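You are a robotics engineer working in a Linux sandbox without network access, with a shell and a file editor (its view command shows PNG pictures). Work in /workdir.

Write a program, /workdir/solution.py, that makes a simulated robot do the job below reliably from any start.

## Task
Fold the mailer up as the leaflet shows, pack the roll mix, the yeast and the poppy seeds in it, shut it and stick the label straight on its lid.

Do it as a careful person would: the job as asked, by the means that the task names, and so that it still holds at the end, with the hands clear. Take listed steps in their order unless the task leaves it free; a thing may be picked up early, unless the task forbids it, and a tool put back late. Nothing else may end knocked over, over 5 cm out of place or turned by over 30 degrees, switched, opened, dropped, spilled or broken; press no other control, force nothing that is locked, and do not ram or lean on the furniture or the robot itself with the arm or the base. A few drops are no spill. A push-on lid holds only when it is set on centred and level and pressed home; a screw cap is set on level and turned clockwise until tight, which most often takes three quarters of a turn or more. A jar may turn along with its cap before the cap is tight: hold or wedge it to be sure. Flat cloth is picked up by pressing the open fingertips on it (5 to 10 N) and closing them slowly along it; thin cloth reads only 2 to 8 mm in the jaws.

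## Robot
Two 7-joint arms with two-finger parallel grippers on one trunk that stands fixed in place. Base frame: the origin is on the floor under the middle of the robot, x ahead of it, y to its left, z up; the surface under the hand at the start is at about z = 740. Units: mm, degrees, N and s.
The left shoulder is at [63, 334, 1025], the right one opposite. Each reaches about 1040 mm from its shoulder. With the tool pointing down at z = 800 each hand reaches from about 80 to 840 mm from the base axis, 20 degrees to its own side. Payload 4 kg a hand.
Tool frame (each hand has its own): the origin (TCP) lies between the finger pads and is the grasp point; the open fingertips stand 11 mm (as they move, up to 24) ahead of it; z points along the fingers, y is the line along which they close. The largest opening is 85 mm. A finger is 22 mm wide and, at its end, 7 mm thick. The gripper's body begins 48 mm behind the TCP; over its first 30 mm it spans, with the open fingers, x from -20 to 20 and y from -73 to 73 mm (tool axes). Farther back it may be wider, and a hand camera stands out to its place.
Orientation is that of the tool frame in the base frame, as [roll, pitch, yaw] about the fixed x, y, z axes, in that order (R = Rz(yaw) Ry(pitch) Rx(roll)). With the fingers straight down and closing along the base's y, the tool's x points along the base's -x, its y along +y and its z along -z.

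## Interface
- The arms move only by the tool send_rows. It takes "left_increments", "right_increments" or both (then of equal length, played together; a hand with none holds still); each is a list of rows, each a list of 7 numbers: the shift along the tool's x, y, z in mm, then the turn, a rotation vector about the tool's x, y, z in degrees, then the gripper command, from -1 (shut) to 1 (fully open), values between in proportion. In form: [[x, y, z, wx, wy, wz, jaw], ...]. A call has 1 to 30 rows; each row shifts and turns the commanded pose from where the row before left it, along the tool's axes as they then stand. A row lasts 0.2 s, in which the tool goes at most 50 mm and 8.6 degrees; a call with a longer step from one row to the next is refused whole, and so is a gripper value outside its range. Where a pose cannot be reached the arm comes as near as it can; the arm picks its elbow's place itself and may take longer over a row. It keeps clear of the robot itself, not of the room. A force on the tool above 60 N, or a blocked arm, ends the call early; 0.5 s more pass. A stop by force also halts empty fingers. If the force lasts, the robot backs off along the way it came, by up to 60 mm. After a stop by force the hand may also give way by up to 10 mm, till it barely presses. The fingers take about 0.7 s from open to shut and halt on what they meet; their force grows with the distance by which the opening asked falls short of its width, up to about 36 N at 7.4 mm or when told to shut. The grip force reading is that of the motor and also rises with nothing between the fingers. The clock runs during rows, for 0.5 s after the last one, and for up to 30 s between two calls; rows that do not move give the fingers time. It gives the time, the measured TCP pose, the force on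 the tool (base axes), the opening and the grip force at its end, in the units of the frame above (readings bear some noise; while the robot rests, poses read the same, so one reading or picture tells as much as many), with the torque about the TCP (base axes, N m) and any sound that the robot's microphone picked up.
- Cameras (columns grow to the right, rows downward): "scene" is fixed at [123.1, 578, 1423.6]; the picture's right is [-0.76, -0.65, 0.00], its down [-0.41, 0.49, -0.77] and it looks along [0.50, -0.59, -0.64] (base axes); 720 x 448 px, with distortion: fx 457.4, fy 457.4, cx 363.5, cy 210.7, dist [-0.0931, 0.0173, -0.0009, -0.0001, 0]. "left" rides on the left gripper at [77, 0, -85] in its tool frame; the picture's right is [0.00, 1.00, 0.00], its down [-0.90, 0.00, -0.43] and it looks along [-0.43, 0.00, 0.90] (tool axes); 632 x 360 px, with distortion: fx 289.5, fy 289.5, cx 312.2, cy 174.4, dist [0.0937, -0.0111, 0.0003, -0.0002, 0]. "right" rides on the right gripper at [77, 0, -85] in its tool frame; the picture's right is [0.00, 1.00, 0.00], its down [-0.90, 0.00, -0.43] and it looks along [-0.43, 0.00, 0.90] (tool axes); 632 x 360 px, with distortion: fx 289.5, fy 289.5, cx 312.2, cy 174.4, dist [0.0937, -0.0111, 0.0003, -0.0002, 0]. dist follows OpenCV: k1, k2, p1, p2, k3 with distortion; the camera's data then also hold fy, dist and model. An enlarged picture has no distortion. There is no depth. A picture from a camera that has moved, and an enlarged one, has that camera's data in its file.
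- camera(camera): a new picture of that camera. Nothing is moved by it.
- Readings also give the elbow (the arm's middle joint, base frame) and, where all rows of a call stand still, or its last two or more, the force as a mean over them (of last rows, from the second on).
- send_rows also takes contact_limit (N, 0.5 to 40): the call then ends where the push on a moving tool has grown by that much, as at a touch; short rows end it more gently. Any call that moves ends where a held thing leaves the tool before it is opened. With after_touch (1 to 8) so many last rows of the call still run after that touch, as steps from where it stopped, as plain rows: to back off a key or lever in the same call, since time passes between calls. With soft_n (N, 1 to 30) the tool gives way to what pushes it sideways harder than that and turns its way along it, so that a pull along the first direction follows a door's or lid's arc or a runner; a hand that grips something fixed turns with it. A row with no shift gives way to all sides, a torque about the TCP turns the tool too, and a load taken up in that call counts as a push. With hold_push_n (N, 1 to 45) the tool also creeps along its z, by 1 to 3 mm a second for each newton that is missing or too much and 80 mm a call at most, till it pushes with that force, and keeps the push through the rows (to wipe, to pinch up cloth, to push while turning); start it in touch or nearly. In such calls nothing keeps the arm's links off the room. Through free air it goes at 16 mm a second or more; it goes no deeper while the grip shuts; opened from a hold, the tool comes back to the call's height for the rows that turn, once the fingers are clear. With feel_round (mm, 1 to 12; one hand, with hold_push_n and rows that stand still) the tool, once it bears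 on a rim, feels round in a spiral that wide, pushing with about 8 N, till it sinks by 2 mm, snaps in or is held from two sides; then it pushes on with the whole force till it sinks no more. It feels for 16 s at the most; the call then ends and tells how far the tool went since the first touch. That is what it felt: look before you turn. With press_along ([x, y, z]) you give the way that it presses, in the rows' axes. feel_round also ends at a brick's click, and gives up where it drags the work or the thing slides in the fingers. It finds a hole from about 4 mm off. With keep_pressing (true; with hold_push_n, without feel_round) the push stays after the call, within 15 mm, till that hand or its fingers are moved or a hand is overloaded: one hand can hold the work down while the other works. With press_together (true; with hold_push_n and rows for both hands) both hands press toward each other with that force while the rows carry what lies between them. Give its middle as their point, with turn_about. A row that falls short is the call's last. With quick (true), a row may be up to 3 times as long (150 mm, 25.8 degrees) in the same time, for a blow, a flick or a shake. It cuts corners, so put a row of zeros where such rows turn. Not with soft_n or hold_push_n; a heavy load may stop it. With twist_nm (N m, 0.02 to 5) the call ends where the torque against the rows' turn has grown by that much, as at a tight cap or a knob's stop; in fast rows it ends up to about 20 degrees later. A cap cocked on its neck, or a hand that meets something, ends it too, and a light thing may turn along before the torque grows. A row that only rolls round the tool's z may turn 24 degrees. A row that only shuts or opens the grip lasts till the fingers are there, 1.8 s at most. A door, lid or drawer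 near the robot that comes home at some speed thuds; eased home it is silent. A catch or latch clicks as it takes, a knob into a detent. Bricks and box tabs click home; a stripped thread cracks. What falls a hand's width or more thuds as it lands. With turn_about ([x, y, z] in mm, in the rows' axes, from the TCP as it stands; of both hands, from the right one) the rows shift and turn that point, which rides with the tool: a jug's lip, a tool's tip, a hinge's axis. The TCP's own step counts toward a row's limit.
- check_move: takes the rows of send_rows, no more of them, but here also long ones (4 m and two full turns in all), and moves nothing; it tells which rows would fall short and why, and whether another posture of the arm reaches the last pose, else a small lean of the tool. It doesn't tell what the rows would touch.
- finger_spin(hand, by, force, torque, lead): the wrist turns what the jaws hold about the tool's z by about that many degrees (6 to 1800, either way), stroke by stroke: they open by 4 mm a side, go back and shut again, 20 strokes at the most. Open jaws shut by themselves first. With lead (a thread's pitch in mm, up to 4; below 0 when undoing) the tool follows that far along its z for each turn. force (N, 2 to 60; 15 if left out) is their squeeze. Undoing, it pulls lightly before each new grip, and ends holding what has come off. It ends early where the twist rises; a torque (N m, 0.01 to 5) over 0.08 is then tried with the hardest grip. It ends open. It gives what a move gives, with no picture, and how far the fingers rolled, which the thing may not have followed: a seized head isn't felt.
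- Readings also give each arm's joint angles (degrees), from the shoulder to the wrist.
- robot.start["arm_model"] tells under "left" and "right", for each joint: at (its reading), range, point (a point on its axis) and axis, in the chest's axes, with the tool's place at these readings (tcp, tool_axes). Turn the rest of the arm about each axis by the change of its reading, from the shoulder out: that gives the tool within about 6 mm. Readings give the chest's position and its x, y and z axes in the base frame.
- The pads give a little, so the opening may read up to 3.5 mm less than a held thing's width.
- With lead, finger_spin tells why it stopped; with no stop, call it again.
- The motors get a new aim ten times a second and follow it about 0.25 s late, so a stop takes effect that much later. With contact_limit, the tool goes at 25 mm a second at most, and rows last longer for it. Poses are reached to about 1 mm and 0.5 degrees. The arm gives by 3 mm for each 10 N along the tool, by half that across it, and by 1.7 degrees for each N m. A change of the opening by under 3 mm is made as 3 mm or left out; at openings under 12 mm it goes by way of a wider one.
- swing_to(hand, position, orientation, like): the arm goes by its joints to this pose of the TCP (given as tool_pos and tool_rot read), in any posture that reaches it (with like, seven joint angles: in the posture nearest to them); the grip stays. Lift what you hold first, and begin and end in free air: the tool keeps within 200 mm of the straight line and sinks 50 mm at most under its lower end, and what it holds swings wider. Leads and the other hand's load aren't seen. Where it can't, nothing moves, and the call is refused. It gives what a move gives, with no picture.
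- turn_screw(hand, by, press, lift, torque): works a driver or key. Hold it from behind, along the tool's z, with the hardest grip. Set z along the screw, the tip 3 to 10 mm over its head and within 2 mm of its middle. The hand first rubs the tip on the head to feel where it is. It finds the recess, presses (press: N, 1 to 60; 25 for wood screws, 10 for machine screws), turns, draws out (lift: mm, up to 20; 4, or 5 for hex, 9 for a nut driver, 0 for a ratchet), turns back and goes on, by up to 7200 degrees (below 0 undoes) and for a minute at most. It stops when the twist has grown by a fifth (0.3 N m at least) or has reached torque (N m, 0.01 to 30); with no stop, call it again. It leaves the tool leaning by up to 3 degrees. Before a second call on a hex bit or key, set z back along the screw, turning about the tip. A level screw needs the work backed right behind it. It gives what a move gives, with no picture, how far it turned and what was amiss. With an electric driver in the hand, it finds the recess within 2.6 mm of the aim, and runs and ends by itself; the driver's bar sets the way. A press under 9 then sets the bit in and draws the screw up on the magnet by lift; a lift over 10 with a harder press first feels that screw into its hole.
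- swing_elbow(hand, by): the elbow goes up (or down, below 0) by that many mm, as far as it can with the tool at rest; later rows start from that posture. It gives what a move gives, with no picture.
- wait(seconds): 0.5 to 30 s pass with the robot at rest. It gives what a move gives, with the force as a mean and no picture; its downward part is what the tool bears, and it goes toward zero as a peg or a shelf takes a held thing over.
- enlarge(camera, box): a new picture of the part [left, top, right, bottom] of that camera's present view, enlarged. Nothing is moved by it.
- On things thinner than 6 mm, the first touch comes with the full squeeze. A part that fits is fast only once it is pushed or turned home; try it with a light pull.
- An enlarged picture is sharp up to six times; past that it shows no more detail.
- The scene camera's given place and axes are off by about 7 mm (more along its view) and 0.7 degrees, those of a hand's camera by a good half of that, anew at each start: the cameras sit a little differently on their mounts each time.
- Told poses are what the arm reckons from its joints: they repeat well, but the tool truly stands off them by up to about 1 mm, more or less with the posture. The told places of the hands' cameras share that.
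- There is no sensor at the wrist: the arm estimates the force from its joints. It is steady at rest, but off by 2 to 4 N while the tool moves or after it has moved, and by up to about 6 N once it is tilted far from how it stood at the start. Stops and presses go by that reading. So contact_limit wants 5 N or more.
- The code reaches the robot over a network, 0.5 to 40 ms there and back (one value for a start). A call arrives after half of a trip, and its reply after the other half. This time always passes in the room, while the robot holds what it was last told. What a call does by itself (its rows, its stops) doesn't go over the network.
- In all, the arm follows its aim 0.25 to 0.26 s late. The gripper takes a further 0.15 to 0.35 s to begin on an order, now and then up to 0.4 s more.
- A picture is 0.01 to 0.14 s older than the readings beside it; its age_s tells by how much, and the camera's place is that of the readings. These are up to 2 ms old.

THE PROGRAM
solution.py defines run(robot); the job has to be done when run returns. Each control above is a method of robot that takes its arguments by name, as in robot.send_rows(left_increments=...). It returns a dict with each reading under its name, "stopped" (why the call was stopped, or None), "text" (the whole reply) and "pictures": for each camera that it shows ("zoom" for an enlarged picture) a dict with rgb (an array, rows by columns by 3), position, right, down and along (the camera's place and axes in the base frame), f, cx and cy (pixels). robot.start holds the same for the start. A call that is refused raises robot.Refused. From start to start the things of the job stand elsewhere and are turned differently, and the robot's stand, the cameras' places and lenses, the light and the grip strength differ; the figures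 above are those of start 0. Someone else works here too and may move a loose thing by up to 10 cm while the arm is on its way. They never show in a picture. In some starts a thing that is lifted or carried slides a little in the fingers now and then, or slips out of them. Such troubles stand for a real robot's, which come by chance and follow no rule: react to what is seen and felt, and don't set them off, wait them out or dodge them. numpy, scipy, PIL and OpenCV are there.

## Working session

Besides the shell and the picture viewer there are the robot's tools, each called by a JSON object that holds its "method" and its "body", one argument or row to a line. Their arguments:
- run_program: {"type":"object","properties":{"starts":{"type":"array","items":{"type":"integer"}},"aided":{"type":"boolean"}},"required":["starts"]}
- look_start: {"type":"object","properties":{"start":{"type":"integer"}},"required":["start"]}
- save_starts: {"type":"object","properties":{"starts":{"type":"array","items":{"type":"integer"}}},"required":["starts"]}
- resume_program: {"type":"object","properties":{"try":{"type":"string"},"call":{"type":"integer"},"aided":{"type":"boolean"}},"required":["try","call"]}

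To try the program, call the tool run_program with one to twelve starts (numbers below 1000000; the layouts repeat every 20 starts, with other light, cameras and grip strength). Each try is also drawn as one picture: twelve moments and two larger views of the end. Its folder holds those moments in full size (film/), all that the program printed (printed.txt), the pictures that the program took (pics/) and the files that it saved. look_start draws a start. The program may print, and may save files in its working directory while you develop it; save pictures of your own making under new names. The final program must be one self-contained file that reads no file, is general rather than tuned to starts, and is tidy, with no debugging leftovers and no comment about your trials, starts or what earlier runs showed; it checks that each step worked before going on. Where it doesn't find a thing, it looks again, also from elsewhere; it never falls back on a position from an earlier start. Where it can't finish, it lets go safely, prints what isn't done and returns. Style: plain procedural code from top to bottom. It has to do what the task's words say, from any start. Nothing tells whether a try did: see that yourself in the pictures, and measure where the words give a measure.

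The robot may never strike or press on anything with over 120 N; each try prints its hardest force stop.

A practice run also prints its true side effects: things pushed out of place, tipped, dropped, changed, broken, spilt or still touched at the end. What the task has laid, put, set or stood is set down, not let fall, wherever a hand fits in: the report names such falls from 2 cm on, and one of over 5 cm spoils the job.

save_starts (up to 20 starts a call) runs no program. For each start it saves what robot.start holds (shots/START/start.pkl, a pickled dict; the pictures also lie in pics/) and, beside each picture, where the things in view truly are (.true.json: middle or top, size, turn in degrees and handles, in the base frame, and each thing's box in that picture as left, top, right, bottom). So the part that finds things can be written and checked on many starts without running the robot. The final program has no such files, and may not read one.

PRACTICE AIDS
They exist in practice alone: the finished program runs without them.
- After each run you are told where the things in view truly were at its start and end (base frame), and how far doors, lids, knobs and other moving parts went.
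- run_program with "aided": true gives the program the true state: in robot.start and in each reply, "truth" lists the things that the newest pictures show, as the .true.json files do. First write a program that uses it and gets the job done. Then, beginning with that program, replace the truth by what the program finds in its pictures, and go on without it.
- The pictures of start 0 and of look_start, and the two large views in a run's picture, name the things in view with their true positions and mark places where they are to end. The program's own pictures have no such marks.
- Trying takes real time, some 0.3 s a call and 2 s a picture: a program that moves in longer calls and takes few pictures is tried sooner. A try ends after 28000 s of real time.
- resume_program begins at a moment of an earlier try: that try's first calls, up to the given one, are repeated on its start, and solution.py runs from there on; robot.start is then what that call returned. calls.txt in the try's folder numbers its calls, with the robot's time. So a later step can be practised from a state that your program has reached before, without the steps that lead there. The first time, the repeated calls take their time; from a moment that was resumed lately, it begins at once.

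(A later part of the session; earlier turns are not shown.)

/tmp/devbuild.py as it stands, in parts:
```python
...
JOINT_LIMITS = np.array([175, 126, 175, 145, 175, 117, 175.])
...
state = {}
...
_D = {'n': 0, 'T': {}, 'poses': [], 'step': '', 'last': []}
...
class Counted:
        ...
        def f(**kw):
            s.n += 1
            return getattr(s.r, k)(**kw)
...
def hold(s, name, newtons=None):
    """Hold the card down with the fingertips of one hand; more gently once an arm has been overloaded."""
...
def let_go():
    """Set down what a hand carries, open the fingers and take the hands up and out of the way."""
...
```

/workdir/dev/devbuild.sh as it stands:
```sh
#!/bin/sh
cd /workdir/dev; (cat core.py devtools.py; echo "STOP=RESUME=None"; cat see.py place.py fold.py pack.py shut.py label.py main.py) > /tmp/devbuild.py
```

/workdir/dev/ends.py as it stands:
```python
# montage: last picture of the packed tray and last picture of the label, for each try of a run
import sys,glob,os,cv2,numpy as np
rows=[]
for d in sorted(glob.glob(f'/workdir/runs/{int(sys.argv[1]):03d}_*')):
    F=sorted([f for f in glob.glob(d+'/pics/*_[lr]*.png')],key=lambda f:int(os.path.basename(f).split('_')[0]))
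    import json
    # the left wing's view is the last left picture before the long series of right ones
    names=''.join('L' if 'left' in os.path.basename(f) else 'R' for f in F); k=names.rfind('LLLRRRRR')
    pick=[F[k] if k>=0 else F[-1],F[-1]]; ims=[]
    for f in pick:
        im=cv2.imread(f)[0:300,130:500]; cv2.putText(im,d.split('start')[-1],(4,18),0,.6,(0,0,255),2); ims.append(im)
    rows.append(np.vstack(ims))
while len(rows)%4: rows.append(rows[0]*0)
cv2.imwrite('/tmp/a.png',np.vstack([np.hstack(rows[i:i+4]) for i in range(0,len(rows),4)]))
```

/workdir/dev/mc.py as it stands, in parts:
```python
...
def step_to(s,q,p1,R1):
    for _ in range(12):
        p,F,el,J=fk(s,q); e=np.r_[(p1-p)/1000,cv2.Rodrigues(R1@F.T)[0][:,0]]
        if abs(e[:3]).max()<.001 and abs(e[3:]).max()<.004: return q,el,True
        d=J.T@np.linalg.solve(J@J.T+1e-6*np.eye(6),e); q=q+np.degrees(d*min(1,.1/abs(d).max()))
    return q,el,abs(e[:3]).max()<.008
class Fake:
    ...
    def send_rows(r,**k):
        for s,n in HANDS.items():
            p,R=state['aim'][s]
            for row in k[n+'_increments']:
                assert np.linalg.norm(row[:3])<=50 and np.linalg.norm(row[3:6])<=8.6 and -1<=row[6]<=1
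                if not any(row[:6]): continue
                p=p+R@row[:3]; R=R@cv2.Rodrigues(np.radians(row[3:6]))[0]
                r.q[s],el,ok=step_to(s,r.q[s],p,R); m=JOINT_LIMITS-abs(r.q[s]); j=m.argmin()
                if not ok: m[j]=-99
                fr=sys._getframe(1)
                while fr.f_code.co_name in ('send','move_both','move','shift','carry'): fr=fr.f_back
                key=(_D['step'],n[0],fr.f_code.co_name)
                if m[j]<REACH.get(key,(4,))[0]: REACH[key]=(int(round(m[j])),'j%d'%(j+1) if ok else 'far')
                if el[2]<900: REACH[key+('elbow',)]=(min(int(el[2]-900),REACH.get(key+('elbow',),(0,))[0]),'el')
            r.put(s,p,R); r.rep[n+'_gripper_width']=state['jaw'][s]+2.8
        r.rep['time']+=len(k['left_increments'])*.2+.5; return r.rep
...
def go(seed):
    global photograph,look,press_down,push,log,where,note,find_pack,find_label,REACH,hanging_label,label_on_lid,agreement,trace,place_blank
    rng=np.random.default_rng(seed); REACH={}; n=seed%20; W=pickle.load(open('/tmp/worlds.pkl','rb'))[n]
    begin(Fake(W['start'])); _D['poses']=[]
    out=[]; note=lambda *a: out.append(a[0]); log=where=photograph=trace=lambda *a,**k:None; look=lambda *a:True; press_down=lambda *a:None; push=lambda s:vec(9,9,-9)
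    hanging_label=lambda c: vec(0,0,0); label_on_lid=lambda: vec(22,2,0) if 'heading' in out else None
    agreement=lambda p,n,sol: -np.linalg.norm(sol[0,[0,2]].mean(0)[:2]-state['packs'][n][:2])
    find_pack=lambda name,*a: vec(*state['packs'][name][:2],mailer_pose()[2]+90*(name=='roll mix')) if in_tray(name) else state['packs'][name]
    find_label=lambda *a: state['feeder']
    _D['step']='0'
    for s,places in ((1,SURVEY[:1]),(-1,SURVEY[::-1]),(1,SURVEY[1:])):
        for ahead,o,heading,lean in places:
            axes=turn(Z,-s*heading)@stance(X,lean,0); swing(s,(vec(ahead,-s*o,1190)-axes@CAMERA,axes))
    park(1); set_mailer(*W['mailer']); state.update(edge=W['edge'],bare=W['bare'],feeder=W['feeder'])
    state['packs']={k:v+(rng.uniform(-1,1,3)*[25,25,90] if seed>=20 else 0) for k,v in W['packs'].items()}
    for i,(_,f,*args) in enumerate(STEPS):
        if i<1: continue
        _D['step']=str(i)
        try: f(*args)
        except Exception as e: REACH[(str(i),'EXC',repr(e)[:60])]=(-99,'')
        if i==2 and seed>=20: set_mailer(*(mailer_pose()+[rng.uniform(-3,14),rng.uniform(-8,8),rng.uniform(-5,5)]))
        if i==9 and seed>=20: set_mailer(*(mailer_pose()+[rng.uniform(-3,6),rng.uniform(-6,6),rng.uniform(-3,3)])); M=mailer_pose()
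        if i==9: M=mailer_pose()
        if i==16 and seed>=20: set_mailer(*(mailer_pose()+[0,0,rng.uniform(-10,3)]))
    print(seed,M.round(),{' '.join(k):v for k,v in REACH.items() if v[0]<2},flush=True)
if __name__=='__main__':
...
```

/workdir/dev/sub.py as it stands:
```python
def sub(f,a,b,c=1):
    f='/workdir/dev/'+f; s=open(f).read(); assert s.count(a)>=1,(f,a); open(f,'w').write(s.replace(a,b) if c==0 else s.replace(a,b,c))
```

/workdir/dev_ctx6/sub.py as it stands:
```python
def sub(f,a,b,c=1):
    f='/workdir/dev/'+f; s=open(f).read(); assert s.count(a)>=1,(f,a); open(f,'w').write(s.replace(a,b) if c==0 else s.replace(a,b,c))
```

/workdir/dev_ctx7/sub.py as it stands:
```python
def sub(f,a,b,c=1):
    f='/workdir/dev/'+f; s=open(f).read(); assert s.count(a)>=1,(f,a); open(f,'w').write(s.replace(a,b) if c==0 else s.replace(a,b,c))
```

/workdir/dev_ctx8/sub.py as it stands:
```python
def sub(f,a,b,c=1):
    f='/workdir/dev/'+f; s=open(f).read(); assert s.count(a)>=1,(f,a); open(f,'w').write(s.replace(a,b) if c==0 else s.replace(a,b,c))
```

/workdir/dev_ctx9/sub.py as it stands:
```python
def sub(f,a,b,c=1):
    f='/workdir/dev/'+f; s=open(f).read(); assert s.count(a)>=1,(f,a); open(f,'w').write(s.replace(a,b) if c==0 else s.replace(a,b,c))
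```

```bash
cd /workdir && dev/devbuild.sh && ls /tmp/worlds.pkl && (time timeout 550 python3 dev/mc.py 0 20)
```

```text
/tmp/worlds.pkl
1 [410.  52. -90.] {'2 l lift_flap': (-6, 'j7'), '4 l fold_front_wall': (-3, 'j7'), '6 r fold_ears': (-7, 'j7'), '11 l reach_pack': (-24, 'j7'), '12 l park': (-4, 'j7'), '12 l hover': (-3, 'j7'), '18 l park': (-2, 'j7')}
0 [503.  30. -90.] {'2 l lift_flap': (0, 'j7'), '4 l fold_front_wall': (1, 'j7')}
3 [459.  25. -90.] {'2 l lift_flap': (-1, 'j7'), '4 l fold_front_wall': (0, 'j7')}
2 [410. -20. -90.] {'2 l lift_flap': (-11, 'j7'), '2 l break_creases': (1, 'j7'), '4 l fold_front_wall': (-10, 'j7'), '4 l rise': (-3, 'j7')}
5 [411.  30. -90.] {'2 l lift_flap': (-10, 'j7'), '4 l fold_front_wall': (-8, 'j7'), '4 l rise': (0, 'j7')}
4 [410.  20. -90.] {'2 l lift_flap': (-10, 'j7'), '4 l fold_front_wall': (-9, 'j7'), '4 l rise': (-1, 'j7')}
7 [455. -45. -90.] {'2 l lift_flap': (-3, 'j7'), '4 l fold_front_wall': (-3, 'j7'), '18 r lay_label': (-8, 'j5')}
6 [410.  25. -90.] {'1 l slide_blank': (-1, 'j7'), '1 r slide_blank': (-1, 'j7'), '1 r rise': (0, 'j7'), '2 l lift_flap': (-10, 'j7'), '4 l fold_front_wall': (-9, 'j7'), '4 l rise': (0, 'j7'), '18 l park': (1, 'j7')}
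9 [410.  25. -90.] {'2 l lift_flap': (-10, 'j7'), '4 l fold_front_wall': (-9, 'j7'), '4 l rise': (0, 'j7')}
8 [410.  10. -90.] {'1 r slide_blank': (-16, 'j7'), '1 l slide_blank': (-26, 'j7'), '1 l rise': (-25, 'j7'), '2 l lift_flap': (-11, 'j7'), '4 l fold_front_wall': (-9, 'j7'), '4 l rise': (-1, 'j7')}
11 [455.  88. -90.] {'2 l lift_flap': (0, 'j7')}
10 [410. -15. -90.] {'2 l lift_flap': (-11, 'j7'), '2 l break_creases': (1, 'j7'), '4 l fold_front_wall': (-10, 'j7'), '4 l rise': (-2, 'j7')}
13 [455.  88. -90.] {'2 l lift_flap': (-1, 'j7'), '17 l push_box': (-8, 'j7')}
12 [410.  52. -90.] {'2 l lift_flap': (-3, 'j7'), '4 l fold_front_wall': (0, 'j7'), '6 r fold_ears': (-10, 'j7'), '10 l hover': (-2, 'j7'), '11 l hover': (-2, 'j7'), '18 l park': (-3, 'j7')}
15 [459.  20. -90.] {'1 l slide_blank': (0, 'j7'), '1 l rise': (1, 'j7'), '2 l lift_flap': (-1, 'j7'), '4 l fold_front_wall': (0, 'j7')}
14 [410. -10. -90.] {'1 l slide_blank': (-5, 'j7'), '1 r slide_blank': (-14, 'j7'), '1 r rise': (-14, 'j7'), '2 l lift_flap': (-11, 'j7'), '4 l fold_front_wall': (-10, 'j7'), '4 l rise': (-2, 'j7')}
17 [507.  20. -90.] {'2 l lift_flap': (0, 'j7'), '4 l fold_front_wall': (1, 'j7'), '10 l reach_pack': (1, 'j6')}
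16 [410. -30. -90.] {'1 r slide_blank': (-1, 'j7'), '1 r rise': (-1, 'j7'), '2 l lift_flap': (-11, 'j7'), '2 l break_creases': (1, 'j7'), '2 l rise': (1, 'j7'), '4 l fold_front_wall': (-10, 'j7'), '4 l rise': (-3, 'j7')}
19 [459. -35. -90.] {'2 l lift_flap': (-3, 'j7'), '4 l fold_front_wall': (-2, 'j7')}
18 [455.  35. -90.] {'1 r slide_blank': (-5, 'j7'), '1 r rise': (-5, 'j7'), '2 l lift_flap': (-1, 'j7'), '4 l fold_front_wall': (0, 'j7')}
real	0m21.784s
user	0m41.603s
sys	0m0.227s
```

```bash
cd /workdir/dev && PYTHONPATH=. python3 - <<'E'
from sub import sub
sub('mc.py',"""        d=J.T@np.linalg.solve(J@J.T+1e-6*np.eye(6),e); q=q+np.degrees(d*min(1,.1/abs(d).max()))
    return q,el,abs(e[:3]).max()<.008""","""        d=J.T@np.linalg.solve(J@J.T+1e-6*np.eye(6),e); d=d*min(1,.1/abs(d).max())
        over=abs(q+np.degrees(d))>JOINT_LIMITS
        if CLAMP and over.any():
            J=J*~over; d=J.T@np.linalg.solve(J@J.T+1e-3*np.eye(6),e); d=d*min(1,.1/abs(d).max())
        q=q+np.degrees(d)
        if CLAMP: q=np.clip(q,-JOINT_LIMITS,JOINT_LIMITS)
    return q,el,abs(e[:3]).max()<.008 and abs(e[3:]).max()<.03
CLAMP=os.environ.get('CLAMP')""")
sub('mc.py',"if v[0]<2}","if v[0]<(-0.5 if CLAMP else 2)}")
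E
cd .. && CLAMP=1 timeout 550 python3 dev/mc.py 0 140 | grep -v '{}'
```

```text
20 [507.  22. -95.] {'10 l reach_pack': (-99, 'far'), '10 l pick_up': (-99, 'far')}
22 [418. -40. -96.] {'18 r lay_label elbow': (-121, 'el')}
27 [473. -47. -94.] {'18 r lay_label elbow': (-122, 'el'), '18 r lay_label': (-99, 'far')}
28 [425.  12. -84.] {"3 EXC Failed('the mailer has moved under the hand')": (-99, ''), "4 EXC Failed('the mailer has moved under the hand')": (-99, ''), "5 EXC Failed('the mailer has moved under the hand')": (-99, '')}
31 [460.  86. -86.] {"3 EXC Failed('the mailer has moved under the hand')": (-99, ''), "4 EXC Failed('the mailer has moved under the hand')": (-99, ''), "5 EXC Failed('the mailer has moved under the hand')": (-99, '')}
34 [427. -17. -86.] {"3 EXC Failed('the mailer has moved under the hand')": (-99, ''), "4 EXC Failed('the mailer has moved under the hand')": (-99, ''), "5 EXC Failed('the mailer has moved under the hand')": (-99, '')}
41 [418.  57. -86.] {"3 EXC Failed('the mailer has moved under the hand')": (-99, ''), "4 EXC Failed('the mailer has moved under the hand')": (-99, ''), "5 EXC Failed('the mailer has moved under the hand')": (-99, '')}
43 [463.  30. -87.] {"3 EXC Failed('the mailer has moved under the hand')": (-99, ''), "4 EXC Failed('the mailer has moved under the hand')": (-99, ''), "5 EXC Failed('the mailer has moved under the hand')": (-99, '')}
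42 [417. -23. -86.] {"3 EXC Failed('the mailer has moved under the hand')": (-99, ''), "4 EXC Failed('the mailer has moved under the hand')": (-99, ''), "5 EXC Failed('the mailer has moved under the hand')": (-99, '')}
45 [423.  32. -84.] {"3 EXC Failed('the mailer has moved under the hand')": (-99, ''), "4 EXC Failed('the mailer has moved under the hand')": (-99, ''), "5 EXC Failed('the mailer has moved under the hand')": (-99, '')}
48 [412.   2. -96.] {"17 EXC Failed('the box is not where the label can be laid on it')": (-99, '')}
54 [421. -29. -86.] {"3 EXC Failed('the mailer has moved under the hand')": (-99, ''), "4 EXC Failed('the mailer has moved under the hand')": (-99, ''), "5 EXC Failed('the mailer has moved under the hand')": (-99, '')}
56 [416. -38. -87.] {'18 r lay_label elbow': (-121, 'el')}
59 [470.  19. -86.] {"3 EXC Failed('the mailer has moved under the hand')": (-99, ''), "4 EXC Failed('the mailer has moved under the hand')": (-99, ''), "5 EXC Failed('the mailer has moved under the hand')": (-99, '')}
62 [410.  -7. -97.] {"17 EXC Failed('the box is not where the label can be laid on it')": (-99, '')}
65 [414.  27. -95.] {"3 EXC Failed('the mailer has moved under the hand')": (-99, ''), "4 EXC Failed('the mailer has moved under the hand')": (-99, ''), "5 EXC Failed('the mailer has moved under the hand')": (-99, '')}
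75 [453.  14. -84.] {'18 r lay_label elbow': (-56, 'el')}
74 [423. -44. -84.] {"3 EXC Failed('the mailer has moved under the hand')": (-99, ''), "4 EXC Failed('the mailer has moved under the hand')": (-99, ''), "5 EXC Failed('the mailer has moved under the hand')": (-99, '')}
76 [413.   7. -96.] {"17 EXC Failed('the box is not where the label can be laid on it')": (-99, '')}
79 [465.  15. -86.] {'10 l reach_pack': (-99, 'far'), '10 l pick_up': (-99, 'far')}
82 [414.   5. -94.] {'18 r lay_label elbow': (-121, 'el')}
91 [467.  93. -86.] {"3 EXC Failed('the mailer has moved under the hand')": (-99, ''), "4 EXC Failed('the mailer has moved under the hand')": (-99, ''), "5 EXC Failed('the mailer has moved under the hand')": (-99, '')}
94 [428. -49. -87.] {"3 EXC Failed('the mailer has moved under the hand')": (-99, ''), "4 EXC Failed('the mailer has moved under the hand')": (-99, ''), "5 EXC Failed('the mailer has moved under the hand')": (-99, '')}
106 [414.  23. -96.] {"17 EXC Failed('the box is not where the label can be laid on it')": (-99, '')}
112 [425.  63. -84.] {"3 EXC Failed('the mailer has moved under the hand')": (-99, ''), "4 EXC Failed('the mailer has moved under the hand')": (-99, ''), "5 EXC Failed('the mailer has moved under the hand')": (-99, '')}
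114 [411. -54. -96.] {"3 EXC Failed('the mailer has moved under the hand')": (-99, ''), "4 EXC Failed('the mailer has moved under the hand')": (-99, ''), "5 EXC Failed('the mailer has moved under the hand')": (-99, '')}
116 [421.  -8. -96.] {"17 EXC Failed('the box is not where the label can be laid on it')": (-99, '')}
119 [471. -39. -86.] {"3 EXC Failed('the mailer has moved under the hand')": (-99, ''), "4 EXC Failed('the mailer has moved under the hand')": (-99, ''), "5 EXC Failed('the mailer has moved under the hand')": (-99, '')}
118 [470.  27. -87.] {"3 EXC Failed('the mailer has moved under the hand')": (-99, ''), "4 EXC Failed('the mailer has moved under the hand')": (-99, ''), "5 EXC Failed('the mailer has moved under the hand')": (-99, '')}
122 [425. -37. -87.] {"3 EXC Failed('the mailer has moved under the hand')": (-99, ''), "4 EXC Failed('the mailer has moved under the hand')": (-99, ''), "5 EXC Failed('the mailer has moved under the hand')": (-99, '')}
127 [458.   1. -91.] {'18 r lay_label': (-99, 'far')}
126 [407.  29. -96.] {"17 EXC Failed('the box is not where the label can be laid on it')": (-99, '')}
128 [418.  13. -94.] {"17 EXC Failed('the box is not where the label can be laid on it')": (-99, '')}
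131 [470.  93. -87.] {"3 EXC Failed('the mailer has moved under the hand')": (-99, ''), "4 EXC Failed('the mailer has moved under the hand')": (-99, ''), "5 EXC Failed('the mailer has moved under the hand')": (-99, '')}
130 [410. -10. -85.] {'18 r lay_label elbow': (-120, 'el')}
132 [411.  59. -85.] {"3 EXC Failed('the mailer has moved under the hand')": (-99, ''), "4 EXC Failed('the mailer has moved under the hand')": (-99, ''), "5 EXC Failed('the mailer has moved under the hand')": (-99, '')}
139 [467. -26. -96.] {'18 r lay_label': (-99, 'far')}
```

```bash
cd /workdir/dev && PYTHONPATH=. python3 - <<'E'
from sub import sub
sub('mc.py',"key=(_D['step'],n[0],fr.f_code.co_name)","key=(_D['step'],n[0],fr.f_code.co_name)\n                if os.environ.get('V')==_D['step']+n[0]: print(fr.f_code.co_name,fr.f_lineno,p.round(),r.q[s].round(),el.round(),ok)")
sub('mc.py',"        if i==9 and seed>=20:","        if i==2 and state['hold']: hold(*state['hold'])\n        if i==9 and seed>=20:")
sub('mc.py',"        try: f(*args)\n","        try:\n            try: f(*args)\n            except Failed: let_go(); f(*args)\n")
E
cd .. && V=18r python3 dev/mc.py 22 23 | awk 'NR%3==0' | head -70; V=10l python3 dev/mc.py 20 21 | awk 'NR%2==0' | head -40
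```

```text
hover 808 [ 439. -284. 1018.] [ -29.   16.  -47.   99.   12.   71. -116.] [ 160. -386. 1430.] True
hover 808 [ 554. -315. 1025.] [ -23.   31.  -43.   76.   21.   81. -115.] [ 260. -415. 1385.] True
take_label 1672 [ 596. -450.  933.] [-53.  80. -41.  48. -32. 102.  28.] [ 311. -659. 1102.] True
take_label 1672 [ 596. -450.  818.] [-50.  92. -38.  39. -28. 103.  34.] [ 329. -653. 1014.] True
take_label 1673 [ 598. -420.  817.] [-50.  90. -38.  47. -29.  97.  36.] [ 331. -652. 1027.] True
take_label 1675 [ 599. -400.  822.] [-50.  88. -39.  51. -29.  94.  37.] [ 332. -651. 1038.] True
take_label 1675 [ 599. -400.  837.] [-50.  87. -39.  52. -30.  94.  36.] [ 329. -652. 1050.] True
take_label 1675 [ 599. -400.  852.] [-50.  85. -39.  54. -30.  94.  35.] [ 327. -653. 1062.] True
take_label 1675 [ 599. -400.  867.] [-51.  83. -40.  55. -31.  94.  35.] [ 324. -654. 1074.] True
take_label 1675 [ 599. -400.  882.] [-51.  82. -40.  56. -31.  94.  34.] [ 322. -654. 1085.] True
take_label 1675 [ 599. -400.  897.] [-51.  80. -40.  56. -32.  94.  33.] [ 319. -654. 1096.] True
lay_label 1710 [ 596. -386.  906.] [-52.  78. -41.  62. -32.  90.  34.] [ 312. -655. 1113.] True
lay_label 1710 [ 586. -342.  906.] [-53.  75. -42.  74. -35.  79.  38.] [ 303. -656. 1134.] True
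lay_label 1710 [ 577. -298.  906.] [-54.  73. -44.  85. -38.  69.  42.] [ 297. -656. 1147.] True
lay_label 1710 [ 567. -255.  906.] [-54.  72. -46.  94. -43.  59.  47.] [ 296. -655. 1152.] True
lay_label 1710 [ 557. -211.  905.] [-54.  73. -50. 103. -48.  49.  53.] [ 298. -655. 1148.] True
lay_label 1710 [ 548. -167.  905.] [-53.  76. -55. 110. -55.  37.  61.] [ 304. -657. 1129.] True
lay_label 1710 [ 538. -123.  905.] [-53.  82. -63. 117. -65.  23.  72.] [ 311. -663. 1082.] True
lay_label 1710 [529. -80. 904.] [-54. 105. -85. 122. -73. -10.  88.] [ 300. -658.  915.] True
lay_label 1710 [519. -36. 904.] [-47. 120. -98. 126. -53. -30.  76.] [ 310. -594.  814.] True
lay_label 1712 [512.  -7. 898.] [ -41.  126. -101.  128.  -43.  -37.   71.] [ 318. -551.  777.] True
lay_label 1712 [512.  -7. 880.] [-42. 128. -99. 127. -43. -35.  73.] [ 306. -553.  766.] True
lay_label 1719 [512.  -7. 868.] [-43. 129. -97. 126. -43. -34.  75.] [ 299. -553.  760.] True
lay_label 1719 [512.  -7. 860.] [-44. 130. -96. 126. -43. -33.  76.] [ 293. -554.  756.] True
lay_label 1719 [512.  -7. 852.] [-45. 130. -94. 125. -42. -32.  77.] [ 288. -555.  752.] True
lay_label 1719 [511.  -8. 845.] [-45. 130. -94. 125. -42. -33.  77.] [ 290. -556.  754.] True
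lay_label 1719 [509.  -9. 838.] [-44. 129. -94. 126. -43. -36.  76.] [ 294. -557.  759.] True
lay_label 1719 [507. -10. 831.] [-44. 128. -94. 127. -43. -38.  74.] [ 300. -558.  765.] True
lay_label 1719 [506. -10. 825.] [-43. 127. -95. 127. -43. -40.  73.] [ 306. -558.  770.] True
lay_label 1719 [504. -10. 818.] [-42. 127. -95. 127. -43. -42.  73.] [ 310. -557.  774.] True
lay_label 1725 [503. -16. 823.] [-43. 126. -95. 128. -44. -42.  73.] [ 309. -563.  778.] True
lay_label 1725 [500. -23. 824.] [-44. 126. -94. 128. -45. -42.  73.] [ 304. -570.  780.] True
lay_label 1725 [496. -31. 824.] [-46. 125. -94. 129. -45. -42.  73.] [ 298. -577.  782.] True
lay_label 1725 [493. -38. 824.] [-48. 125. -93. 130. -46. -41.  74.] [ 292. -585.  783.] True
lay_label 1725 [489. -46. 824.] [-49. 125. -92. 131. -47. -41.  75.] [ 285. -593.  785.] True
lay_label 1729 [504. -48. 874.] [-46. 118. -99. 131. -52. -43.  70.] [ 320. -597.  830.] True
22 [418. -40. -96.] {'2 l lift_flap': (-11, 'j7'), '2 l break_creases': (1, 'j7'), '2 l rise': (1, 'j7'), '4 l fold_front_wall': (-3, 'j7'), '18 r lay_label elbow': (-148, 'el'), '18 r lay_label': (-5, 'j2')}
rise 326 [511. 123. 933.] [ -8.  43. -60.  86.  38.  73. 126.] [ 343.  372. 1334.] True
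rise 326 [511. 123. 941.] [ -9.  42. -60.  85.  37.  74. 127.] [ 340.  372. 1336.] True
rise 326 [511. 123. 949.] [ -9.  42. -60.  84.  37.  75. 127.] [ 337.  372. 1339.] True
park 285 [496. 156. 964.] [-15.  38. -63.  89.  35.  75. 130.] [ 311.  396. 1356.] True
park 285 [464. 221. 986.] [-29.  31. -68.  96.  30.  74. 137.] [ 252.  436. 1384.] True
park 285 [ 432.  287. 1008.] [-46.  25. -75. 101.  26.  74. 147.] [ 185.  460. 1405.] True
park 285 [ 400.  352. 1030.] [-67.  21. -84. 103.  21.  75. 160.] [ 118.  466. 1419.] True
hover 808 [ 435.  340. 1017.] [-55.  26. -76. 100.  26.  76. 155.] [ 165.  478. 1405.] True
hover 808 [ 505.  315. 1021.] [-39.  33. -69.  87.  31.  81. 151.] [ 239.  476. 1377.] True
hover 808 [ 575.  291. 1024.] [-27.  41. -64.  71.  36.  88. 151.] [ 307.  454. 1342.] True
hover 808 [ 646.  266. 1028.] [-15.  49. -59.  51.  41.  97. 155.] [ 368.  410. 1300.] True
park 285 [ 646.  266. 1030.] [-14.  49. -59.  50.  41.  97. 155.] [ 368.  409. 1300.] True
park 285 [ 575.  291. 1030.] [-27.  41. -64.  70.  36.  89. 151.] [ 306.  453. 1343.] True
park 285 [ 505.  315. 1030.] [-39.  33. -69.  85.  31.  83. 152.] [ 237.  474. 1378.] True
park 285 [ 435.  340. 1030.] [-55.  25. -77.  98.  25.  77. 156.] [ 159.  474. 1408.] True
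reach_pack 1348 [ 435.  342. 1031.] [ -56.   48. -107.   99.   46.   95.  164.] [ 235.  591. 1305.] True
reach_pack 1348 [ 504.  321. 1033.] [ -47.   51. -101.   89.   51.   95.  166.] [ 280.  569. 1293.] True
reach_pack 1348 [ 573.  300. 1035.] [-39.  53. -96.  78.  56.  95. 171.] [ 323.  541. 1277.] True
reach_pack 1348 [ 642.  280. 1037.] [-30.  56. -92.  65.  60.  95. 176.] [ 363.  506. 1258.] True
reach_pack 1348 [ 712.  259. 1039.] [-21.  59. -89.  49.  65.  95. 183.] [ 399.  457. 1239.] True
reach_pack 1348 [ 746.  249. 1003.] [-18.  63. -87.  45.  67.  91. 186.] [ 419.  444. 1213.] True
reach_pack 1348 [746. 249. 929.] [-21.  68. -86.  55.  69.  84. 181.] [ 425.  471. 1180.] True
reach_pack 1348 [746. 249. 855.] [-23.  74. -83.  61.  73.  77. 178.] [ 432.  487. 1143.] True
reach_pack 1354 [746. 249. 802.] [-23.  78. -81.  64.  76.  72. 176.] [ 437.  493. 1115.] True
pick_up 1388 [746. 249. 785.] [-23.  79. -80.  64.  77.  71. 176.] [ 439.  494. 1106.] True
pick_up 1388 [746. 249. 820.] [-23.  76. -82.  63.  75.  74. 177.] [ 435.  492. 1125.] True
pick_up 1388 [750. 295. 820.] [-27.  77. -82.  62.  74.  74. 181.] [ 424.  517. 1122.] True
pick_up 1388 [712. 298. 820.] [-32.  74. -81.  74.  76.  72. 168.] [ 405.  542. 1140.] True
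pick_up 1388 [673. 300. 820.] [-35.  72. -81.  85.  77.  69. 155.] [ 386.  560. 1159.] True
pick_up 1388 [634. 303. 820.] [-38.  69. -80.  94.  78.  67. 142.] [ 369.  571. 1178.] True
pick_up 1388 [596. 306. 820.] [-40.  66. -80. 103.  80.  66. 130.] [ 353.  578. 1197.] True
pick_up 1388 [557. 309. 820.] [-42.  63. -80. 111.  81.  64. 117.] [ 339.  581. 1216.] True
put_in 1450 [539. 260. 837.] [-36.  60. -81. 112.  79.  66. 110.] [ 353.  547. 1235.] True
put_in 1450 [521. 212. 854.] [-30.  57. -82. 113.  77.  67. 104.] [ 366.  508. 1252.] True
put_in 1450 [516. 157. 854.] [-21.  57. -81. 110.  77.  69.  98.] [ 390.  458. 1252.] True
put_in 1450 [511. 102. 854.] [-13.  58. -79. 106.  76.  70.  94.] [ 408.  407. 1249.] True
put_in 1450 [506.  47. 854.] [ -4.  59. -77. 101.  76.  72.  92.] [ 419.  355. 1243.] True
set_down 1394 [506.  47. 844.] [ -4.  60. -76. 101.  77.  72.  91.] [ 422.  354. 1237.] True
set_down 1394 [506.  47. 835.] [ -4.  60. -75. 102.  78.  71.  90.] [ 425.  353. 1232.] True
set_down 1394 [506.  47. 825.] [ -3.  61. -75. 102.  79.  70.  89.] [ 429.  351. 1227.] True
```

```bash
cd /workdir && sed -n 255,395p dev/see.py
```

```text
    like, seen = top_view(pictures, thing, shape[..., 2].max())
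    half = int(np.hypot(shape[..., 0], shape[..., 1]).max() / CELL) + 6
    best = (-np.inf,)
    for yaw in yaws:
        plan = draw(placed(shape, (0, 0, yaw))[..., 1::-1] / CELL + half, (2 * half + 1,) * 2).astype(np.float32)
        rim = cv2.dilate(plan, np.ones((11, 11))) - cv2.dilate(plan, np.ones((5, 5)))
        score = cv2.filter2D((like - 0.5) * seen, -1, plan / plan.sum() - rim / rim.sum(), borderType=cv2.BORDER_CONSTANT) * allowed
        best = max(best, (score.max(), GRID[0].flat[score.argmax()], GRID[1].flat[score.argmax()], yaw))
    return vec(*best[1:]), best[0]


def find(pictures, thing, shape, yaws, allowed=True):
    """The place of a rigid thing on the table, or None."""
    place, score = locate(pictures, thing, shape, yaws, allowed)
    place, doubt, matched = fit(pictures, thing, lambda values: [project(picture, placed(shape, values)) for picture in pictures],
                                place, [8, 8, 10], (14, 8, 5, 3))
    found_note(thing, place, score, matched, doubt)  # DEV
    return place if score > 0.5 and matched > 0.25 and score + matched > 1.05 and doubt[:2].max() < 3 else None


def guess_tint(pictures):
    """How a camera shows card, going by the table's wood, which fills most of its pictures and is a little redder."""
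    red, yellow, light = (np.concatenate([picture[key][picture['seen'] > 0] for picture in pictures]) for key in ('red', 'yellow', 'light'))
    warm = (red > 0.08) & (red + yellow > 0.3)
    low, high = np.percentile(light[warm], [15, 45])
    wood = warm & (light > low) & (light < high)
    return vec(np.median(red[wood]) - 0.07, np.median(yellow[wood]) + 0.07)


def calibrate(pictures):
    """Find the flat blank in views from several sides, and by it how each camera truly sits and how it shows card."""
    state['card'] = {s: guess_tint([picture for picture in pictures if picture['hand'] == s]) for s in HANDS}
    blank = mailer_shape({})
    place, _ = locate(pictures, 'card', blank, range(-180, 180, 4))
    tints = {s: [] for s in HANDS}
    for picture in pictures:
        inside = draw(project(picture, placed(blank, place)), picture['seen'].shape) * picture['seen'] > 0
        tints[picture['hand']] += list(zip(picture['red'][inside], picture['yellow'][inside]))
        del picture['card']
    state['card'].update({s: np.median(tints[s], 0) for s in HANDS if len(tints[s]) > 2000})

    def outlines(values):
        mounts = {1: values[3:9], -1: values[9:]}
        return [project(picture, placed(blank, values), mounts[picture['hand']]) for picture in pictures]

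    values, _, matched = fit(pictures, 'card', outlines, [*place] + [0] * 12,
                             [20, 20, 6] + [3, 3, 4, 0.4, 0.4, 0.4] * 2, (14, 10, 7, 4, 3, 3))
    note(f'calibrate {values} {matched:.2f}')  # DEV
    check(matched > 0.7, 'the blank is not found')
    state['mount'] = {1: values[3:9], -1: values[9:]}
    set_mailer(*values[:3])


def expect(spread, angles):
    """Note at about what angles creases now stand; the next looks measure those that have a spread."""
    state['creases'].update({name: (angle, spread) for name, angle in angles.items()})


def angle_of(crease):
    return state['creases'].get(crease, (0, 0))[0]


def present_shape():
    return mailer_shape({name: angle_of(name) for name in state['creases']})


def match_mailer(pictures, widely):
    """Fit the mailer's place and its creases' angles to the pictures."""
    angles = {name: angle for name, (angle, _) in state['creases'].items()}
    loose = [name for name, (_, spread) in state['creases'].items() if spread]
    guess = vec(*mailer_pose(), *[angles[name] for name in loose])
    held = state['hold'] is not None
    spread = vec(*((3, 3, 1.5) if held else (8, 8, 3)), *[state['creases'][name][1] for name in loose])

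    def solids(values):
        return placed(mailer_shape({**angles, **dict(zip(loose, values[3:]))}), values)

    if widely and not held:
        shape, shifts = present_shape(), range(-140, 141, 20)
        guess[:3] = max((guess[:3] + [x, y, yaw] for x in shifts for y in shifts for yaw in range(-30, 31, 15)),
                        key=lambda place: agreement(pictures, 'card', placed(shape, place)))
    values = guess
    for scale in (2, 1, 0.5):
        for step in np.diag(spread * scale)[3 * held:]:
            values = max((values + step * k for k in (0, 1, -1, 2, -2)),
                         key=lambda v: agreement(pictures, 'card', solids(v)) - 15 * (((v - guess) / spread) ** 2).sum())
    values, doubt, matched = fit(pictures, 'card', lambda v: [project(picture, solids(v)) for picture in pictures], values, spread, (8, 5, 3, 3))
    state['fit'] = (values, doubt, matched, loose)  # DEV
    if matched < 0.6 or doubt[:2].max() > 2.5:
        return False
    set_mailer(*values[:3])
    state['creases'].update({name: (angle, min(before, 3 + 2 * after))
                             for name, angle, before, after in zip(loose, values[3:], spread[3:], doubt[3:])})
    return True


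def look(*hands):
    pictures = [photograph(s) for s in hands]
    before = snapshot()  # DEV
    return compare(before, match_mailer(pictures, False) or match_mailer(pictures, True))  # DEV
    return match_mailer(pictures, False) or match_mailer(pictures, True)


def view(s):
    """Look at the mailer from above the hand's side of it, and from elsewhere if need be."""
    axes = upright(state['aim'][s][1])
    nearer = 140 if axes[:, 0] @ state['frame'][:, 0] * s < -0.5 and state['hold'] is None else 0
    for u, v, z in ((150, 0, 265), (200, -70, 330), (170, 70, 330)):
        hover(s, (to_world([(u - nearer) * s, v, z]), axes))
        if look(s):
            return
    raise Failed('the mailer is not seen')


def look_down(s, place):
    """A picture from nearly straight over a place on the table."""
    axes = upright(state['aim'][s][1])
    rise(130, s)
    hover(s, (vec(*state['aim'][s][0][:2], state['table'] + 275), axes), in_reach(s, (vec(*place[:2], state['table'] + 290), axes)))
    return photograph(s)


def turn_hand(s, width, *poses):
    """Turn a hand at its parking place toward the work to come."""
    state['jaw'][s] = float(width)
    park(s)
    swing(s, park_pose(s, poses[0][1]), *poses)


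def hover(s, *poses):
    """Go through free air; where the joints come to their ends on the way, turn the hand round first."""
    try:
        move(s, *poses)
    except OutOfReach:
        turn_hand(s, state['jaw'][s], poses[-1])
        move(s, poses[-1])


def prepare(s, width, *poses):
    turn_hand(s, width, *poses)
    view(s)
```

```bash
cd /workdir && ls -d tries/* runs/* 2>/dev/null | tail -50; for f in $(ls */*/trace.txt); do python3 - "$f" <<'E'
import sys,re
f=sys.argv[1]; rows=[l for l in open(f) if ' 18lay_la' in l]
best=None
for l in rows:
    m=re.search(r'R p (\S+) f \S+ e (\S+) q (\S+)',l); e=[int(x) for x in m.group(2).split(',')]
    if best is None or e[2]<best[0]: best=(e[2],m.group(1),m.group(2),m.group(3))
if best: print(f,best[1:])
E
done
```

```text
runs/060_start114
runs/060_start116
runs/060_start117
runs/060_start118
runs/060_start119
runs/061_start113
runs/061_start119
runs/062_start119
runs/063_start113
runs/063_start117
runs/063_start119
runs/063_start121
runs/063_start123
runs/063_start125
runs/063_start129
runs/063_start135
runs/064_start117
runs/064_start125
runs/064_start135
runs/064_start200
runs/064_start202
runs/064_start206
runs/064_start211
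runs/064_start214
runs/065_start206
runs/066_start221
runs/066_start223
runs/066_start224
runs/066_start227
runs/066_start228
runs/066_start229
runs/066_start230
runs/066_start232
runs/067_start240
runs/067_start242
runs/067_start245
runs/067_start246
runs/067_start248
runs/067_start251
runs/067_start253
runs/067_start254
runs/068_start255
runs/068_start256
runs/068_start257
runs/068_start258
runs/068_start259
runs/068_start261
runs/068_start268
runs/068_start274
runs/069_start261
runs/063_start113/trace.txt ('607,-311,818', '391,-584,1080', '-37,83,-20,60,-48,92,48')
runs/063_start117/trace.txt ('685,-342,819', '345,-624,1121', '-45,77,-24,87,-79,63,70')
runs/063_start119/trace.txt ('624,-469,818', '346,-638,999', '-46,94,-29,29,-39,108,33')
runs/063_start121/trace.txt ('493,-294,819', '305,-654,1134', '-52,75,-24,99,-51,70,71')
runs/063_start123/trace.txt ('583,-246,817', '366,-599,1129', '-40,76,-21,121,-110,69,111')
runs/063_start125/trace.txt ('515,34,874', '448,-464,1117', '-18,78,-45,124,-132,54,129')
runs/063_start129/trace.txt ('518,13,874', '442,-480,1118', '-20,78,-44,126,-131,55,129')
runs/064_start117/trace.txt ('684,-342,817', '346,-624,1121', '-45,77,-24,87,-79,63,70')
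runs/064_start125/trace.txt ('512,31,875', '451,-457,1115', '-17,78,-45,127,-136,58,132')
runs/064_start135/trace.txt ('609,-422,817', '357,-627,1046', '-44,87,-20,45,-46,102,43')
runs/064_start200/trace.txt ('626,-239,820', '379,-584,1127', '-38,76,-24,117,-115,67,110')
runs/064_start202/trace.txt ('591,-450,817', '319,-661,1045', '-51,88,-28,49,-38,98,41')
runs/064_start211/trace.txt ('457,-253,819', '271,-682,1117', '-58,78,-25,122,-73,56,100')
```

```bash
cd /workdir && dev/final.sh && awk 'length>135 {print FILENAME": "FNR": "length": "$0}' solution.py; cat dev/final.sh; python3 dev/ends.py 68
```

```text
long lines 2 145
1681 ../solution.py
14:35:10
solution.py: 349: 143:               'tuck': ('lid', (0, 231.7), X, [(-82, 231.7), (82, 231.7), (82, 262), (76, 277), (61, 283), (-61, 283), (-76, 277), (-82, 262)])}
solution.py: 438: 137:     picture['seen'] = cv2.erode(((rgba[..., 3] > 0.99) > draw(project(picture, hands), green.shape)).astype(np.float32), np.ones((5, 5)))
solution.py: 603: 140:     red, yellow, light = (np.concatenate([picture[key][picture['seen'] > 0] for picture in pictures]) for key in ('red', 'yellow', 'light'))
solution.py: 666: 145:     values, doubt, matched = fit(pictures, 'card', lambda v: [project(picture, solids(v)) for picture in pictures], values, spread, (8, 5, 3, 3))
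solution.py: 789: 139:     points = np.array([(u * k, v, 0) for u, v in ((150, 0), (115, 85), (115, -85), (95, 185), (0, 215), (0, -85)) for k in (1, -1)], float)
solution.py: 970: 137:         return [behind(a, 188, 45, -62) for a in range(20, 131, 10)] + [behind(134, 140, 35, -62), behind(136, 90, 20, -45), behind(137)]
solution.py: 1066: 137:     move(s, *[at([u * s, 0, z], axes, 48, pad=X * s) for u, z in ((125, 96), (95, 96), (75, 88), (64, 76), (58, 64), (56, 54))], step=10)
solution.py: 1111: 139:     set_to_work(s, 'floor', 85, at([220 * s, 0, 0], stance(-Y)), at([98 * s, 0, 89], stance(-Y)), at([95 * s, 30, 12], stance(-Y, 0, -40)))
solution.py: 1131: 136: PACKS = {'roll mix': ((100, 52, 32), 52, (-25, 2)), 'yeast': ((60, 40, 20), 60, (23, 26)), 'poppy seeds': ((60, 40, 20), 60, (23, -24))}
solution.py: 1264: 136:     """Pick a pack up and carry it along a route, short of its last pose, where it is to be set down; returns whether it has arrived."""
solution.py: 1561: 140:     values, _, matched = fit([picture], 'label', lambda values: [project(picture, sheet(values))], guess, [8, 8, 6, 1, 2, 2], (16, 8, 5, 3))
#!/bin/sh
# the clean, self-contained program
cd /workdir/dev
cat head.py core.py see.py place.py fold.py pack.py shut.py label.py main.py | grep -v '# DEV$' > ../solution.py
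python3 -m py_compile ../solution.py; python3 undef.py ../solution.py; python3 unused.py ../solution.py; wc -l ../solution.py; date +%T
```

```bash
cd /workdir && sed -n 1,255p dev/see.py
```

```text
# ---------------------------------------------------------------- the shapes of things

def slab(outline, low, high):
    """The corners of a convex plate, padded to a common count."""
    outline = list(outline) + [outline[-1]] * (8 - len(outline))
    return np.array([(u, v, z) for z in (low, high) for u, v in outline], float)


def rectangle(left, right, near, far):
    return [(left, near), (right, near), (right, far), (left, far)]


def mailer_panels():
    """For each panel of the blank: the panel that it hangs on, a point of that crease, its direction, and the corners."""
    panels = {'base': (None, (0, 0), X, rectangle(-98, 98, -59, 59)),
              'front': ('base', (0, -59), -X, rectangle(-95, 95, -116, -59)),
              'back': ('base', (0, 59), X, rectangle(-95, 95, 59, 117)),
              'lid': ('back', (0, 117), X, rectangle(-87, 87, 117, 231.7)),
              'tuck': ('lid', (0, 231.7), X, [(-82, 231.7), (82, 231.7), (82, 262), (76, 277), (61, 283), (-61, 283), (-76, 277), (-82, 262)])}
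    for s, side in HANDS.items():
        for name, parent, outline in (
                ('front ear', 'front', [(95, -62), (149.5, -62), (149.5, -100), (124, -113.5), (95, -115)]),
                ('back ear', 'back', [(95, 62), (149.5, 62), (149.5, 100), (124, 113.5), (95, 115)]),
                ('wing', 'lid', [(87, 121), (103, 128), (118, 141), (129, 155), (135, 169), (135, 208), (87, 225)]),
                ('outer wall', 'base', rectangle(98, 156.4, -60, 60)),
                ('wall top', side + ' outer wall', rectangle(156.4, 163.2, -56, 56)),
                ('inner wall', side + ' wall top', [(163.2, -56), (219.3, -53), (219.3, 53), (163.2, 56)])):
            panels[f'{side} {name}'] = (parent, (outline[0][0] * s, 0), -Y * s, [(u * s, v) for u, v in outline])
    return {name: (parent, vec(*point, 1.5), axis, slab(outline, 0, 3)) for name, (parent, point, axis, outline) in panels.items()}


PANELS = mailer_panels()
# Light things look so many pixels larger all round than they are.
GLARE = 0.5
CELL = 4.0
GRID = np.meshgrid(np.arange(60, 1060, CELL), np.arange(-800, 800, CELL), indexing='ij')


def mailer_shape(angles):
    """The corners of all panels in the mailer's frame, with the creases at these angles."""
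    frames = {None: (np.eye(3), np.zeros(3))}
    for name, (parent, point, axis, _) in PANELS.items():
        axes, origin = frames[parent]
        bend = cv2.Rodrigues(axis * np.radians(angles.get(name, 0)))[0]
        frames[name] = axes @ bend, origin + axes @ (point - bend @ point)
    return np.array([PANELS[name][3] @ frames[name][0].T + frames[name][1] for name in PANELS])


def box_shape(length, width, height, foot=0):
    return slab(rectangle(-length / 2, length / 2, -width / 2, width / 2), foot, height)[None]


def placed(shape, place):
    """A shape that stands on the table at x, y and yaw."""
    x, y, yaw = place[:3]
    return shape @ np.array([[cos(yaw), sin(yaw), 0], [-sin(yaw), cos(yaw), 0], [0, 0, 1]]) + [x, y, state['table']]


def hand_shape(s, whole):
    """Blocks that enclose a hand's fingers and knuckles and, for the whole hand, its camera and the forearm."""
    position, axes = measured(s)
    gap = max(opening(s), 0) / 2
    ahead = tip_length(2 * gap)
    blocks = [slab(rectangle(-13, 13, k * (gap - 2), k * (gap + 15)), ahead - 42, ahead + 2) for k in (1, -1)]
    blocks += [slab(rectangle(-20, 20, k * (gap - 8), k * (gap + 45)), -60, ahead - 36) for k in (1, -1)]
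    if whole:
        blocks += [slab(rectangle(-50, 100, -50, 50), -175, -80), slab(rectangle(-45, 45, -65, 65), -100, -45),
                   slab(rectangle(-50, 50, -50, 50), -240, -175)]
    return np.array(blocks) @ axes.T + position


# ---------------------------------------------------------------- pictures

def in_camera(picture, points, mount=None):
    mount = state['mount'][picture['hand']] if mount is None else mount
    return ((points - picture['position']) @ picture['axes'] - mount[:3]) @ cv2.Rodrigues(np.radians(mount[3:]))[0]


def project(picture, points, mount=None):
    local = in_camera(picture, points, mount)
    return local[..., :2] / np.maximum(local[..., 2:], 8) * picture['focal'] + picture['centre']


def draw(corners, size, scale=1):
    """The mask of convex solids whose corners are given in pixels."""
    mask = np.zeros((size[0] // scale, size[1] // scale), np.uint8)
    for solid in (((corners + 0.5) / scale - 0.5) * 8).round().astype(np.int32):
        cv2.fillConvexPoly(mask, cv2.convexHull(solid), 1, shift=3)
    return mask


def sample(image, pixels):
    pixels = pixels.astype(np.float32)
    return cv2.remap(image, pixels[..., 0], pixels[..., 1], cv2.INTER_LINEAR)


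def develop(s, shot):
    """A camera's picture without the lens's distortion, with its colours apart from their brightness."""
    lens = np.array([[shot['f'], 0, shot['cx']], [0, shot.get('fy', shot['f']), shot['cy']], [0, 0, 1]])
    rgba = np.dstack([shot['rgb'], np.ones(shot['rgb'].shape[:2])]).astype(np.float32)
    rgba = cv2.undistort(rgba, lens, np.array(shot.get('dist', np.zeros(5)), float))
    red, green, blue = np.log(cv2.GaussianBlur(rgba[..., :3], (0, 0), 1.1) + 3).transpose(2, 0, 1)
    picture = dict(hand=s, position=np.array(shot['position']), axes=np.column_stack([shot['right'], shot['down'], shot['along']]),
                   focal=lens.diagonal()[:2], centre=lens[:2, 2], rgb=cv2.GaussianBlur(rgba[..., :3], (0, 0), 0.7),
                   red=red - green, yellow=green - blue, light=green)
    hands = np.vstack([hand_shape(s, False), hand_shape(-s, True)])
    hands = hands[in_camera(picture, hands)[..., 2].max(1) > 30]
    picture['seen'] = cv2.erode(((rgba[..., 3] > 0.99) > draw(project(picture, hands), green.shape)).astype(np.float32), np.ones((5, 5)))
    return picture


def photograph(s):
    stay(0.4)
    reply = state['robot'].camera(camera=HANDS[s])
    keep(s, reply)  # DEV
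    return develop(s, reply['pictures'][HANDS[s]])


def ramp(values, low, high):
    return np.clip((values - low) / (high - low), 0, 1)


def likeness(picture, thing):
    """How much each pixel has the colour of a thing, from 0 to 1."""
    if thing not in picture:
        red, yellow = (picture[tint] - card for tint, card in zip(('red', 'yellow'), state['card'][picture['hand']]))
        blue = np.where(picture['light'] < 5.35, -red - yellow, 0)
        if thing == 'card':
            like = ramp(yellow - red, -0.125, -0.035) * ramp(yellow, -0.19, -0.11) * ramp(yellow - red, 0.36, 0.28)
        elif thing == 'wood':
            light = picture['light'] - np.percentile(picture['light'], 80)
            like = (red > -0.1) & (yellow - red < -0.06) & (light < -0.1) & (light > -1.7)
        elif thing == 'yeast':
            washed_out = ramp(yellow - red, 0.03, 0.09) * ramp(picture['red'], 0.1, 0.06) * ramp(picture['light'], 5.25, 5.35)
            like = np.maximum(ramp(yellow - red, 0.16, 0.36), washed_out)
        elif thing == 'poppy seeds':
            like = ramp(blue, 0.5, 0.7) * ramp(picture['light'], 3.6, 4)
        else:
            like = ramp(red, -0.04, -0.1) * ramp(yellow, 0.05, -0.05) * ramp(picture['light'], 4.75, 5.05) * ramp(blue, 0.8, 0.68)
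            like = cv2.morphologyEx(like.astype(np.float32), cv2.MORPH_CLOSE, np.ones((7, 7)))
        picture[thing] = like.astype(np.float32)
    return picture[thing]


def agreement(pictures, thing, solids):
    """How many more pixels inside the outline of these solids have the thing's colour than lack it."""
    total = 0
    for picture in pictures:
        if thing + ' votes' not in picture:
            votes = (2 * likeness(picture, thing) - 1) * picture['seen']
            picture[thing + ' votes'] = cv2.resize(votes, (votes.shape[1] // 2, votes.shape[0] // 2), interpolation=cv2.INTER_AREA)
        mask = draw(project(picture, solids), picture['seen'].shape, 2)
        total += 4 * cv2.mean(picture[thing + ' votes'], mask)[0] * cv2.countNonZero(mask)
    return total


def find_edges(picture, thing, corners, reach):
    """Search across a drawn outline for the thing's edge.

    Returns how each point of the outline that was matched follows from the corners, the outline's normal there,
    the edge's distance along that normal from the picture's corner, and the share of the visible outline that was matched."""
    size, flat = picture['seen'].shape, corners.reshape(-1, 2)
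    mixes, normals = [], []
    for first, solid in zip(range(0, len(flat), corners.shape[1]), corners):
        hull = first + cv2.convexHull(solid.astype(np.float32), returnPoints=False)[:, 0]
        for a, b in zip(hull, np.roll(hull, -1)):
            side = flat[b] - flat[a]
            count = int(min(np.hypot(*side) / 4, 150))
            mixes += [(a, b, (k + 0.5) / count) for k in range(count)]
            normals += [unit([side[1], -side[0]]) for _ in range(min(count, 1))] * count
    mixes, normals = np.reshape(mixes, (-1, 3)), np.reshape(normals, (-1, 2))
    points = on_outline(corners, mixes)
    steps = np.arange(-reach - 3, reach + 3.1, 0.5)
    lines = points[:, None] + normals[:, None] * steps[:, None]
    free = np.zeros(0, bool) if not len(mixes) else (
        (sample(picture['seen'], lines).min(1) > 0.99)
        & (sample(draw(corners, size), points[:, None] + normals[:, None] * vec(2, 4.5)[:, None]).max(1) == 0))
    if not free.any():
        return mixes[free], normals[free], np.zeros(0), 0
    mixes, normals, points, lines = mixes[free], normals[free], points[free], lines[free]
    like, rgb = sample(likeness(picture, thing), lines), sample(picture['rgb'], lines)
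    gate = np.clip(like[:, 1:-11] + like[:, :-12] - like[:, 11:-1] - like[:, 12:], 0, 2) / 2
    strength = gate ** 2 * (np.linalg.norm(rgb[:, 5:-7] - rgb[:, 7:-5], axis=2) + 6)
    best = strength.argmax(1)[:, None]
    weight = np.maximum(strength - 0.6 * strength.max(1, keepdims=True), 0) * (abs(np.arange(strength.shape[1]) - best) <= 4) + 1e-9
    offset = weight @ steps[6:-6] / weight.sum(1) - GLARE
    good = (np.take_along_axis(gate, best, 1)[:, 0] > 0.4) & (abs(offset) < reach - 0.3)
    return mixes[good], normals[good], ((points * normals).sum(1) + offset)[good], len(good)


def on_outline(corners, mixes):
    flat, share = corners.reshape(-1, 2), mixes[:, 2:]
    return flat[mixes[:, 0].astype(int)] * (1 - share) + flat[mixes[:, 1].astype(int)] * share


def fit(pictures, thing, outlines, guess, spread, reaches=(12, 7, 4, 3)):
    """Refine the numbers that describe a thing until its outlines, one for each picture, lie on its edges.

    Returns the numbers, their uncertainty and the share of the visible outline that was matched."""
    guess, spread = np.array(guess, float), np.array(spread, float)
    values = guess.copy()
    for reach in reaches:
        edges = [find_edges(picture, thing, corners, reach) for picture, corners in zip(pictures, outlines(values))]

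        def misses(values):
            return np.concatenate([(on_outline(corners, mixes) * normals).sum(1) - distance
                                   for corners, (mixes, normals, distance, _) in zip(outlines(values), edges)])

        miss = misses(values)
        slopes = np.column_stack([(misses(values + step) - miss) * 20 for step in np.diag(spread / 20)])
        change = np.zeros(len(values))
        for _ in range(8):
            weighted = slopes.T / (1 + ((miss + slopes @ change) / (reach / 4)) ** 2) / 4
            normal = weighted @ slopes + np.eye(len(values))
            change = -np.linalg.solve(normal, weighted @ miss + (values - guess) / spread)
        values += change * spread
    matched = (abs(miss + slopes @ change) < 1.8).sum() / max(1, sum(edge[3] for edge in edges))
    return values, spread * np.sqrt(np.linalg.inv(normal).diagonal()), matched


# ---------------------------------------------------------------- finding things

def top_view(pictures, thing, height=0):
    """How much a level plane has a thing's colour, as the mean of the pictures, and where it is seen at all."""
    points = np.dstack([*GRID, np.full(GRID[0].shape, state['table'] + height)])
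    total, count = 0, 0
    for picture in pictures:
        pixels = project(picture, points)
        seen = sample(picture['seen'], pixels) > 0.99
        total, count = total + sample(likeness(picture, thing), pixels) * seen, count + seen
    return (total / np.maximum(count, 1)).astype(np.float32), count > 0


def on_grid(points):
    return (points[..., 1::-1] - [GRID[1][0, 0], GRID[0][0, 0]]) / CELL


def footprint(shape, place, margin=0):
    mask = draw(on_grid(placed(shape, place)), GRID[0].shape)
    return clearance(mask == 0) <= margin


def around(place, radius):
    return np.hypot(GRID[0] - place[0], GRID[1] - place[1]) < radius


def clearance(free):
    return np.minimum(cv2.distanceTransform(free.astype(np.uint8), cv2.DIST_L2, 5), 500) * CELL


def locate(pictures, thing, shape, yaws, allowed=True):
    """The place where a shape's plan best covers a patch of a thing's colour, and how well it does, up to 1."""
    like, seen = top_view(pictures, thing, shape[..., 2].max())
```

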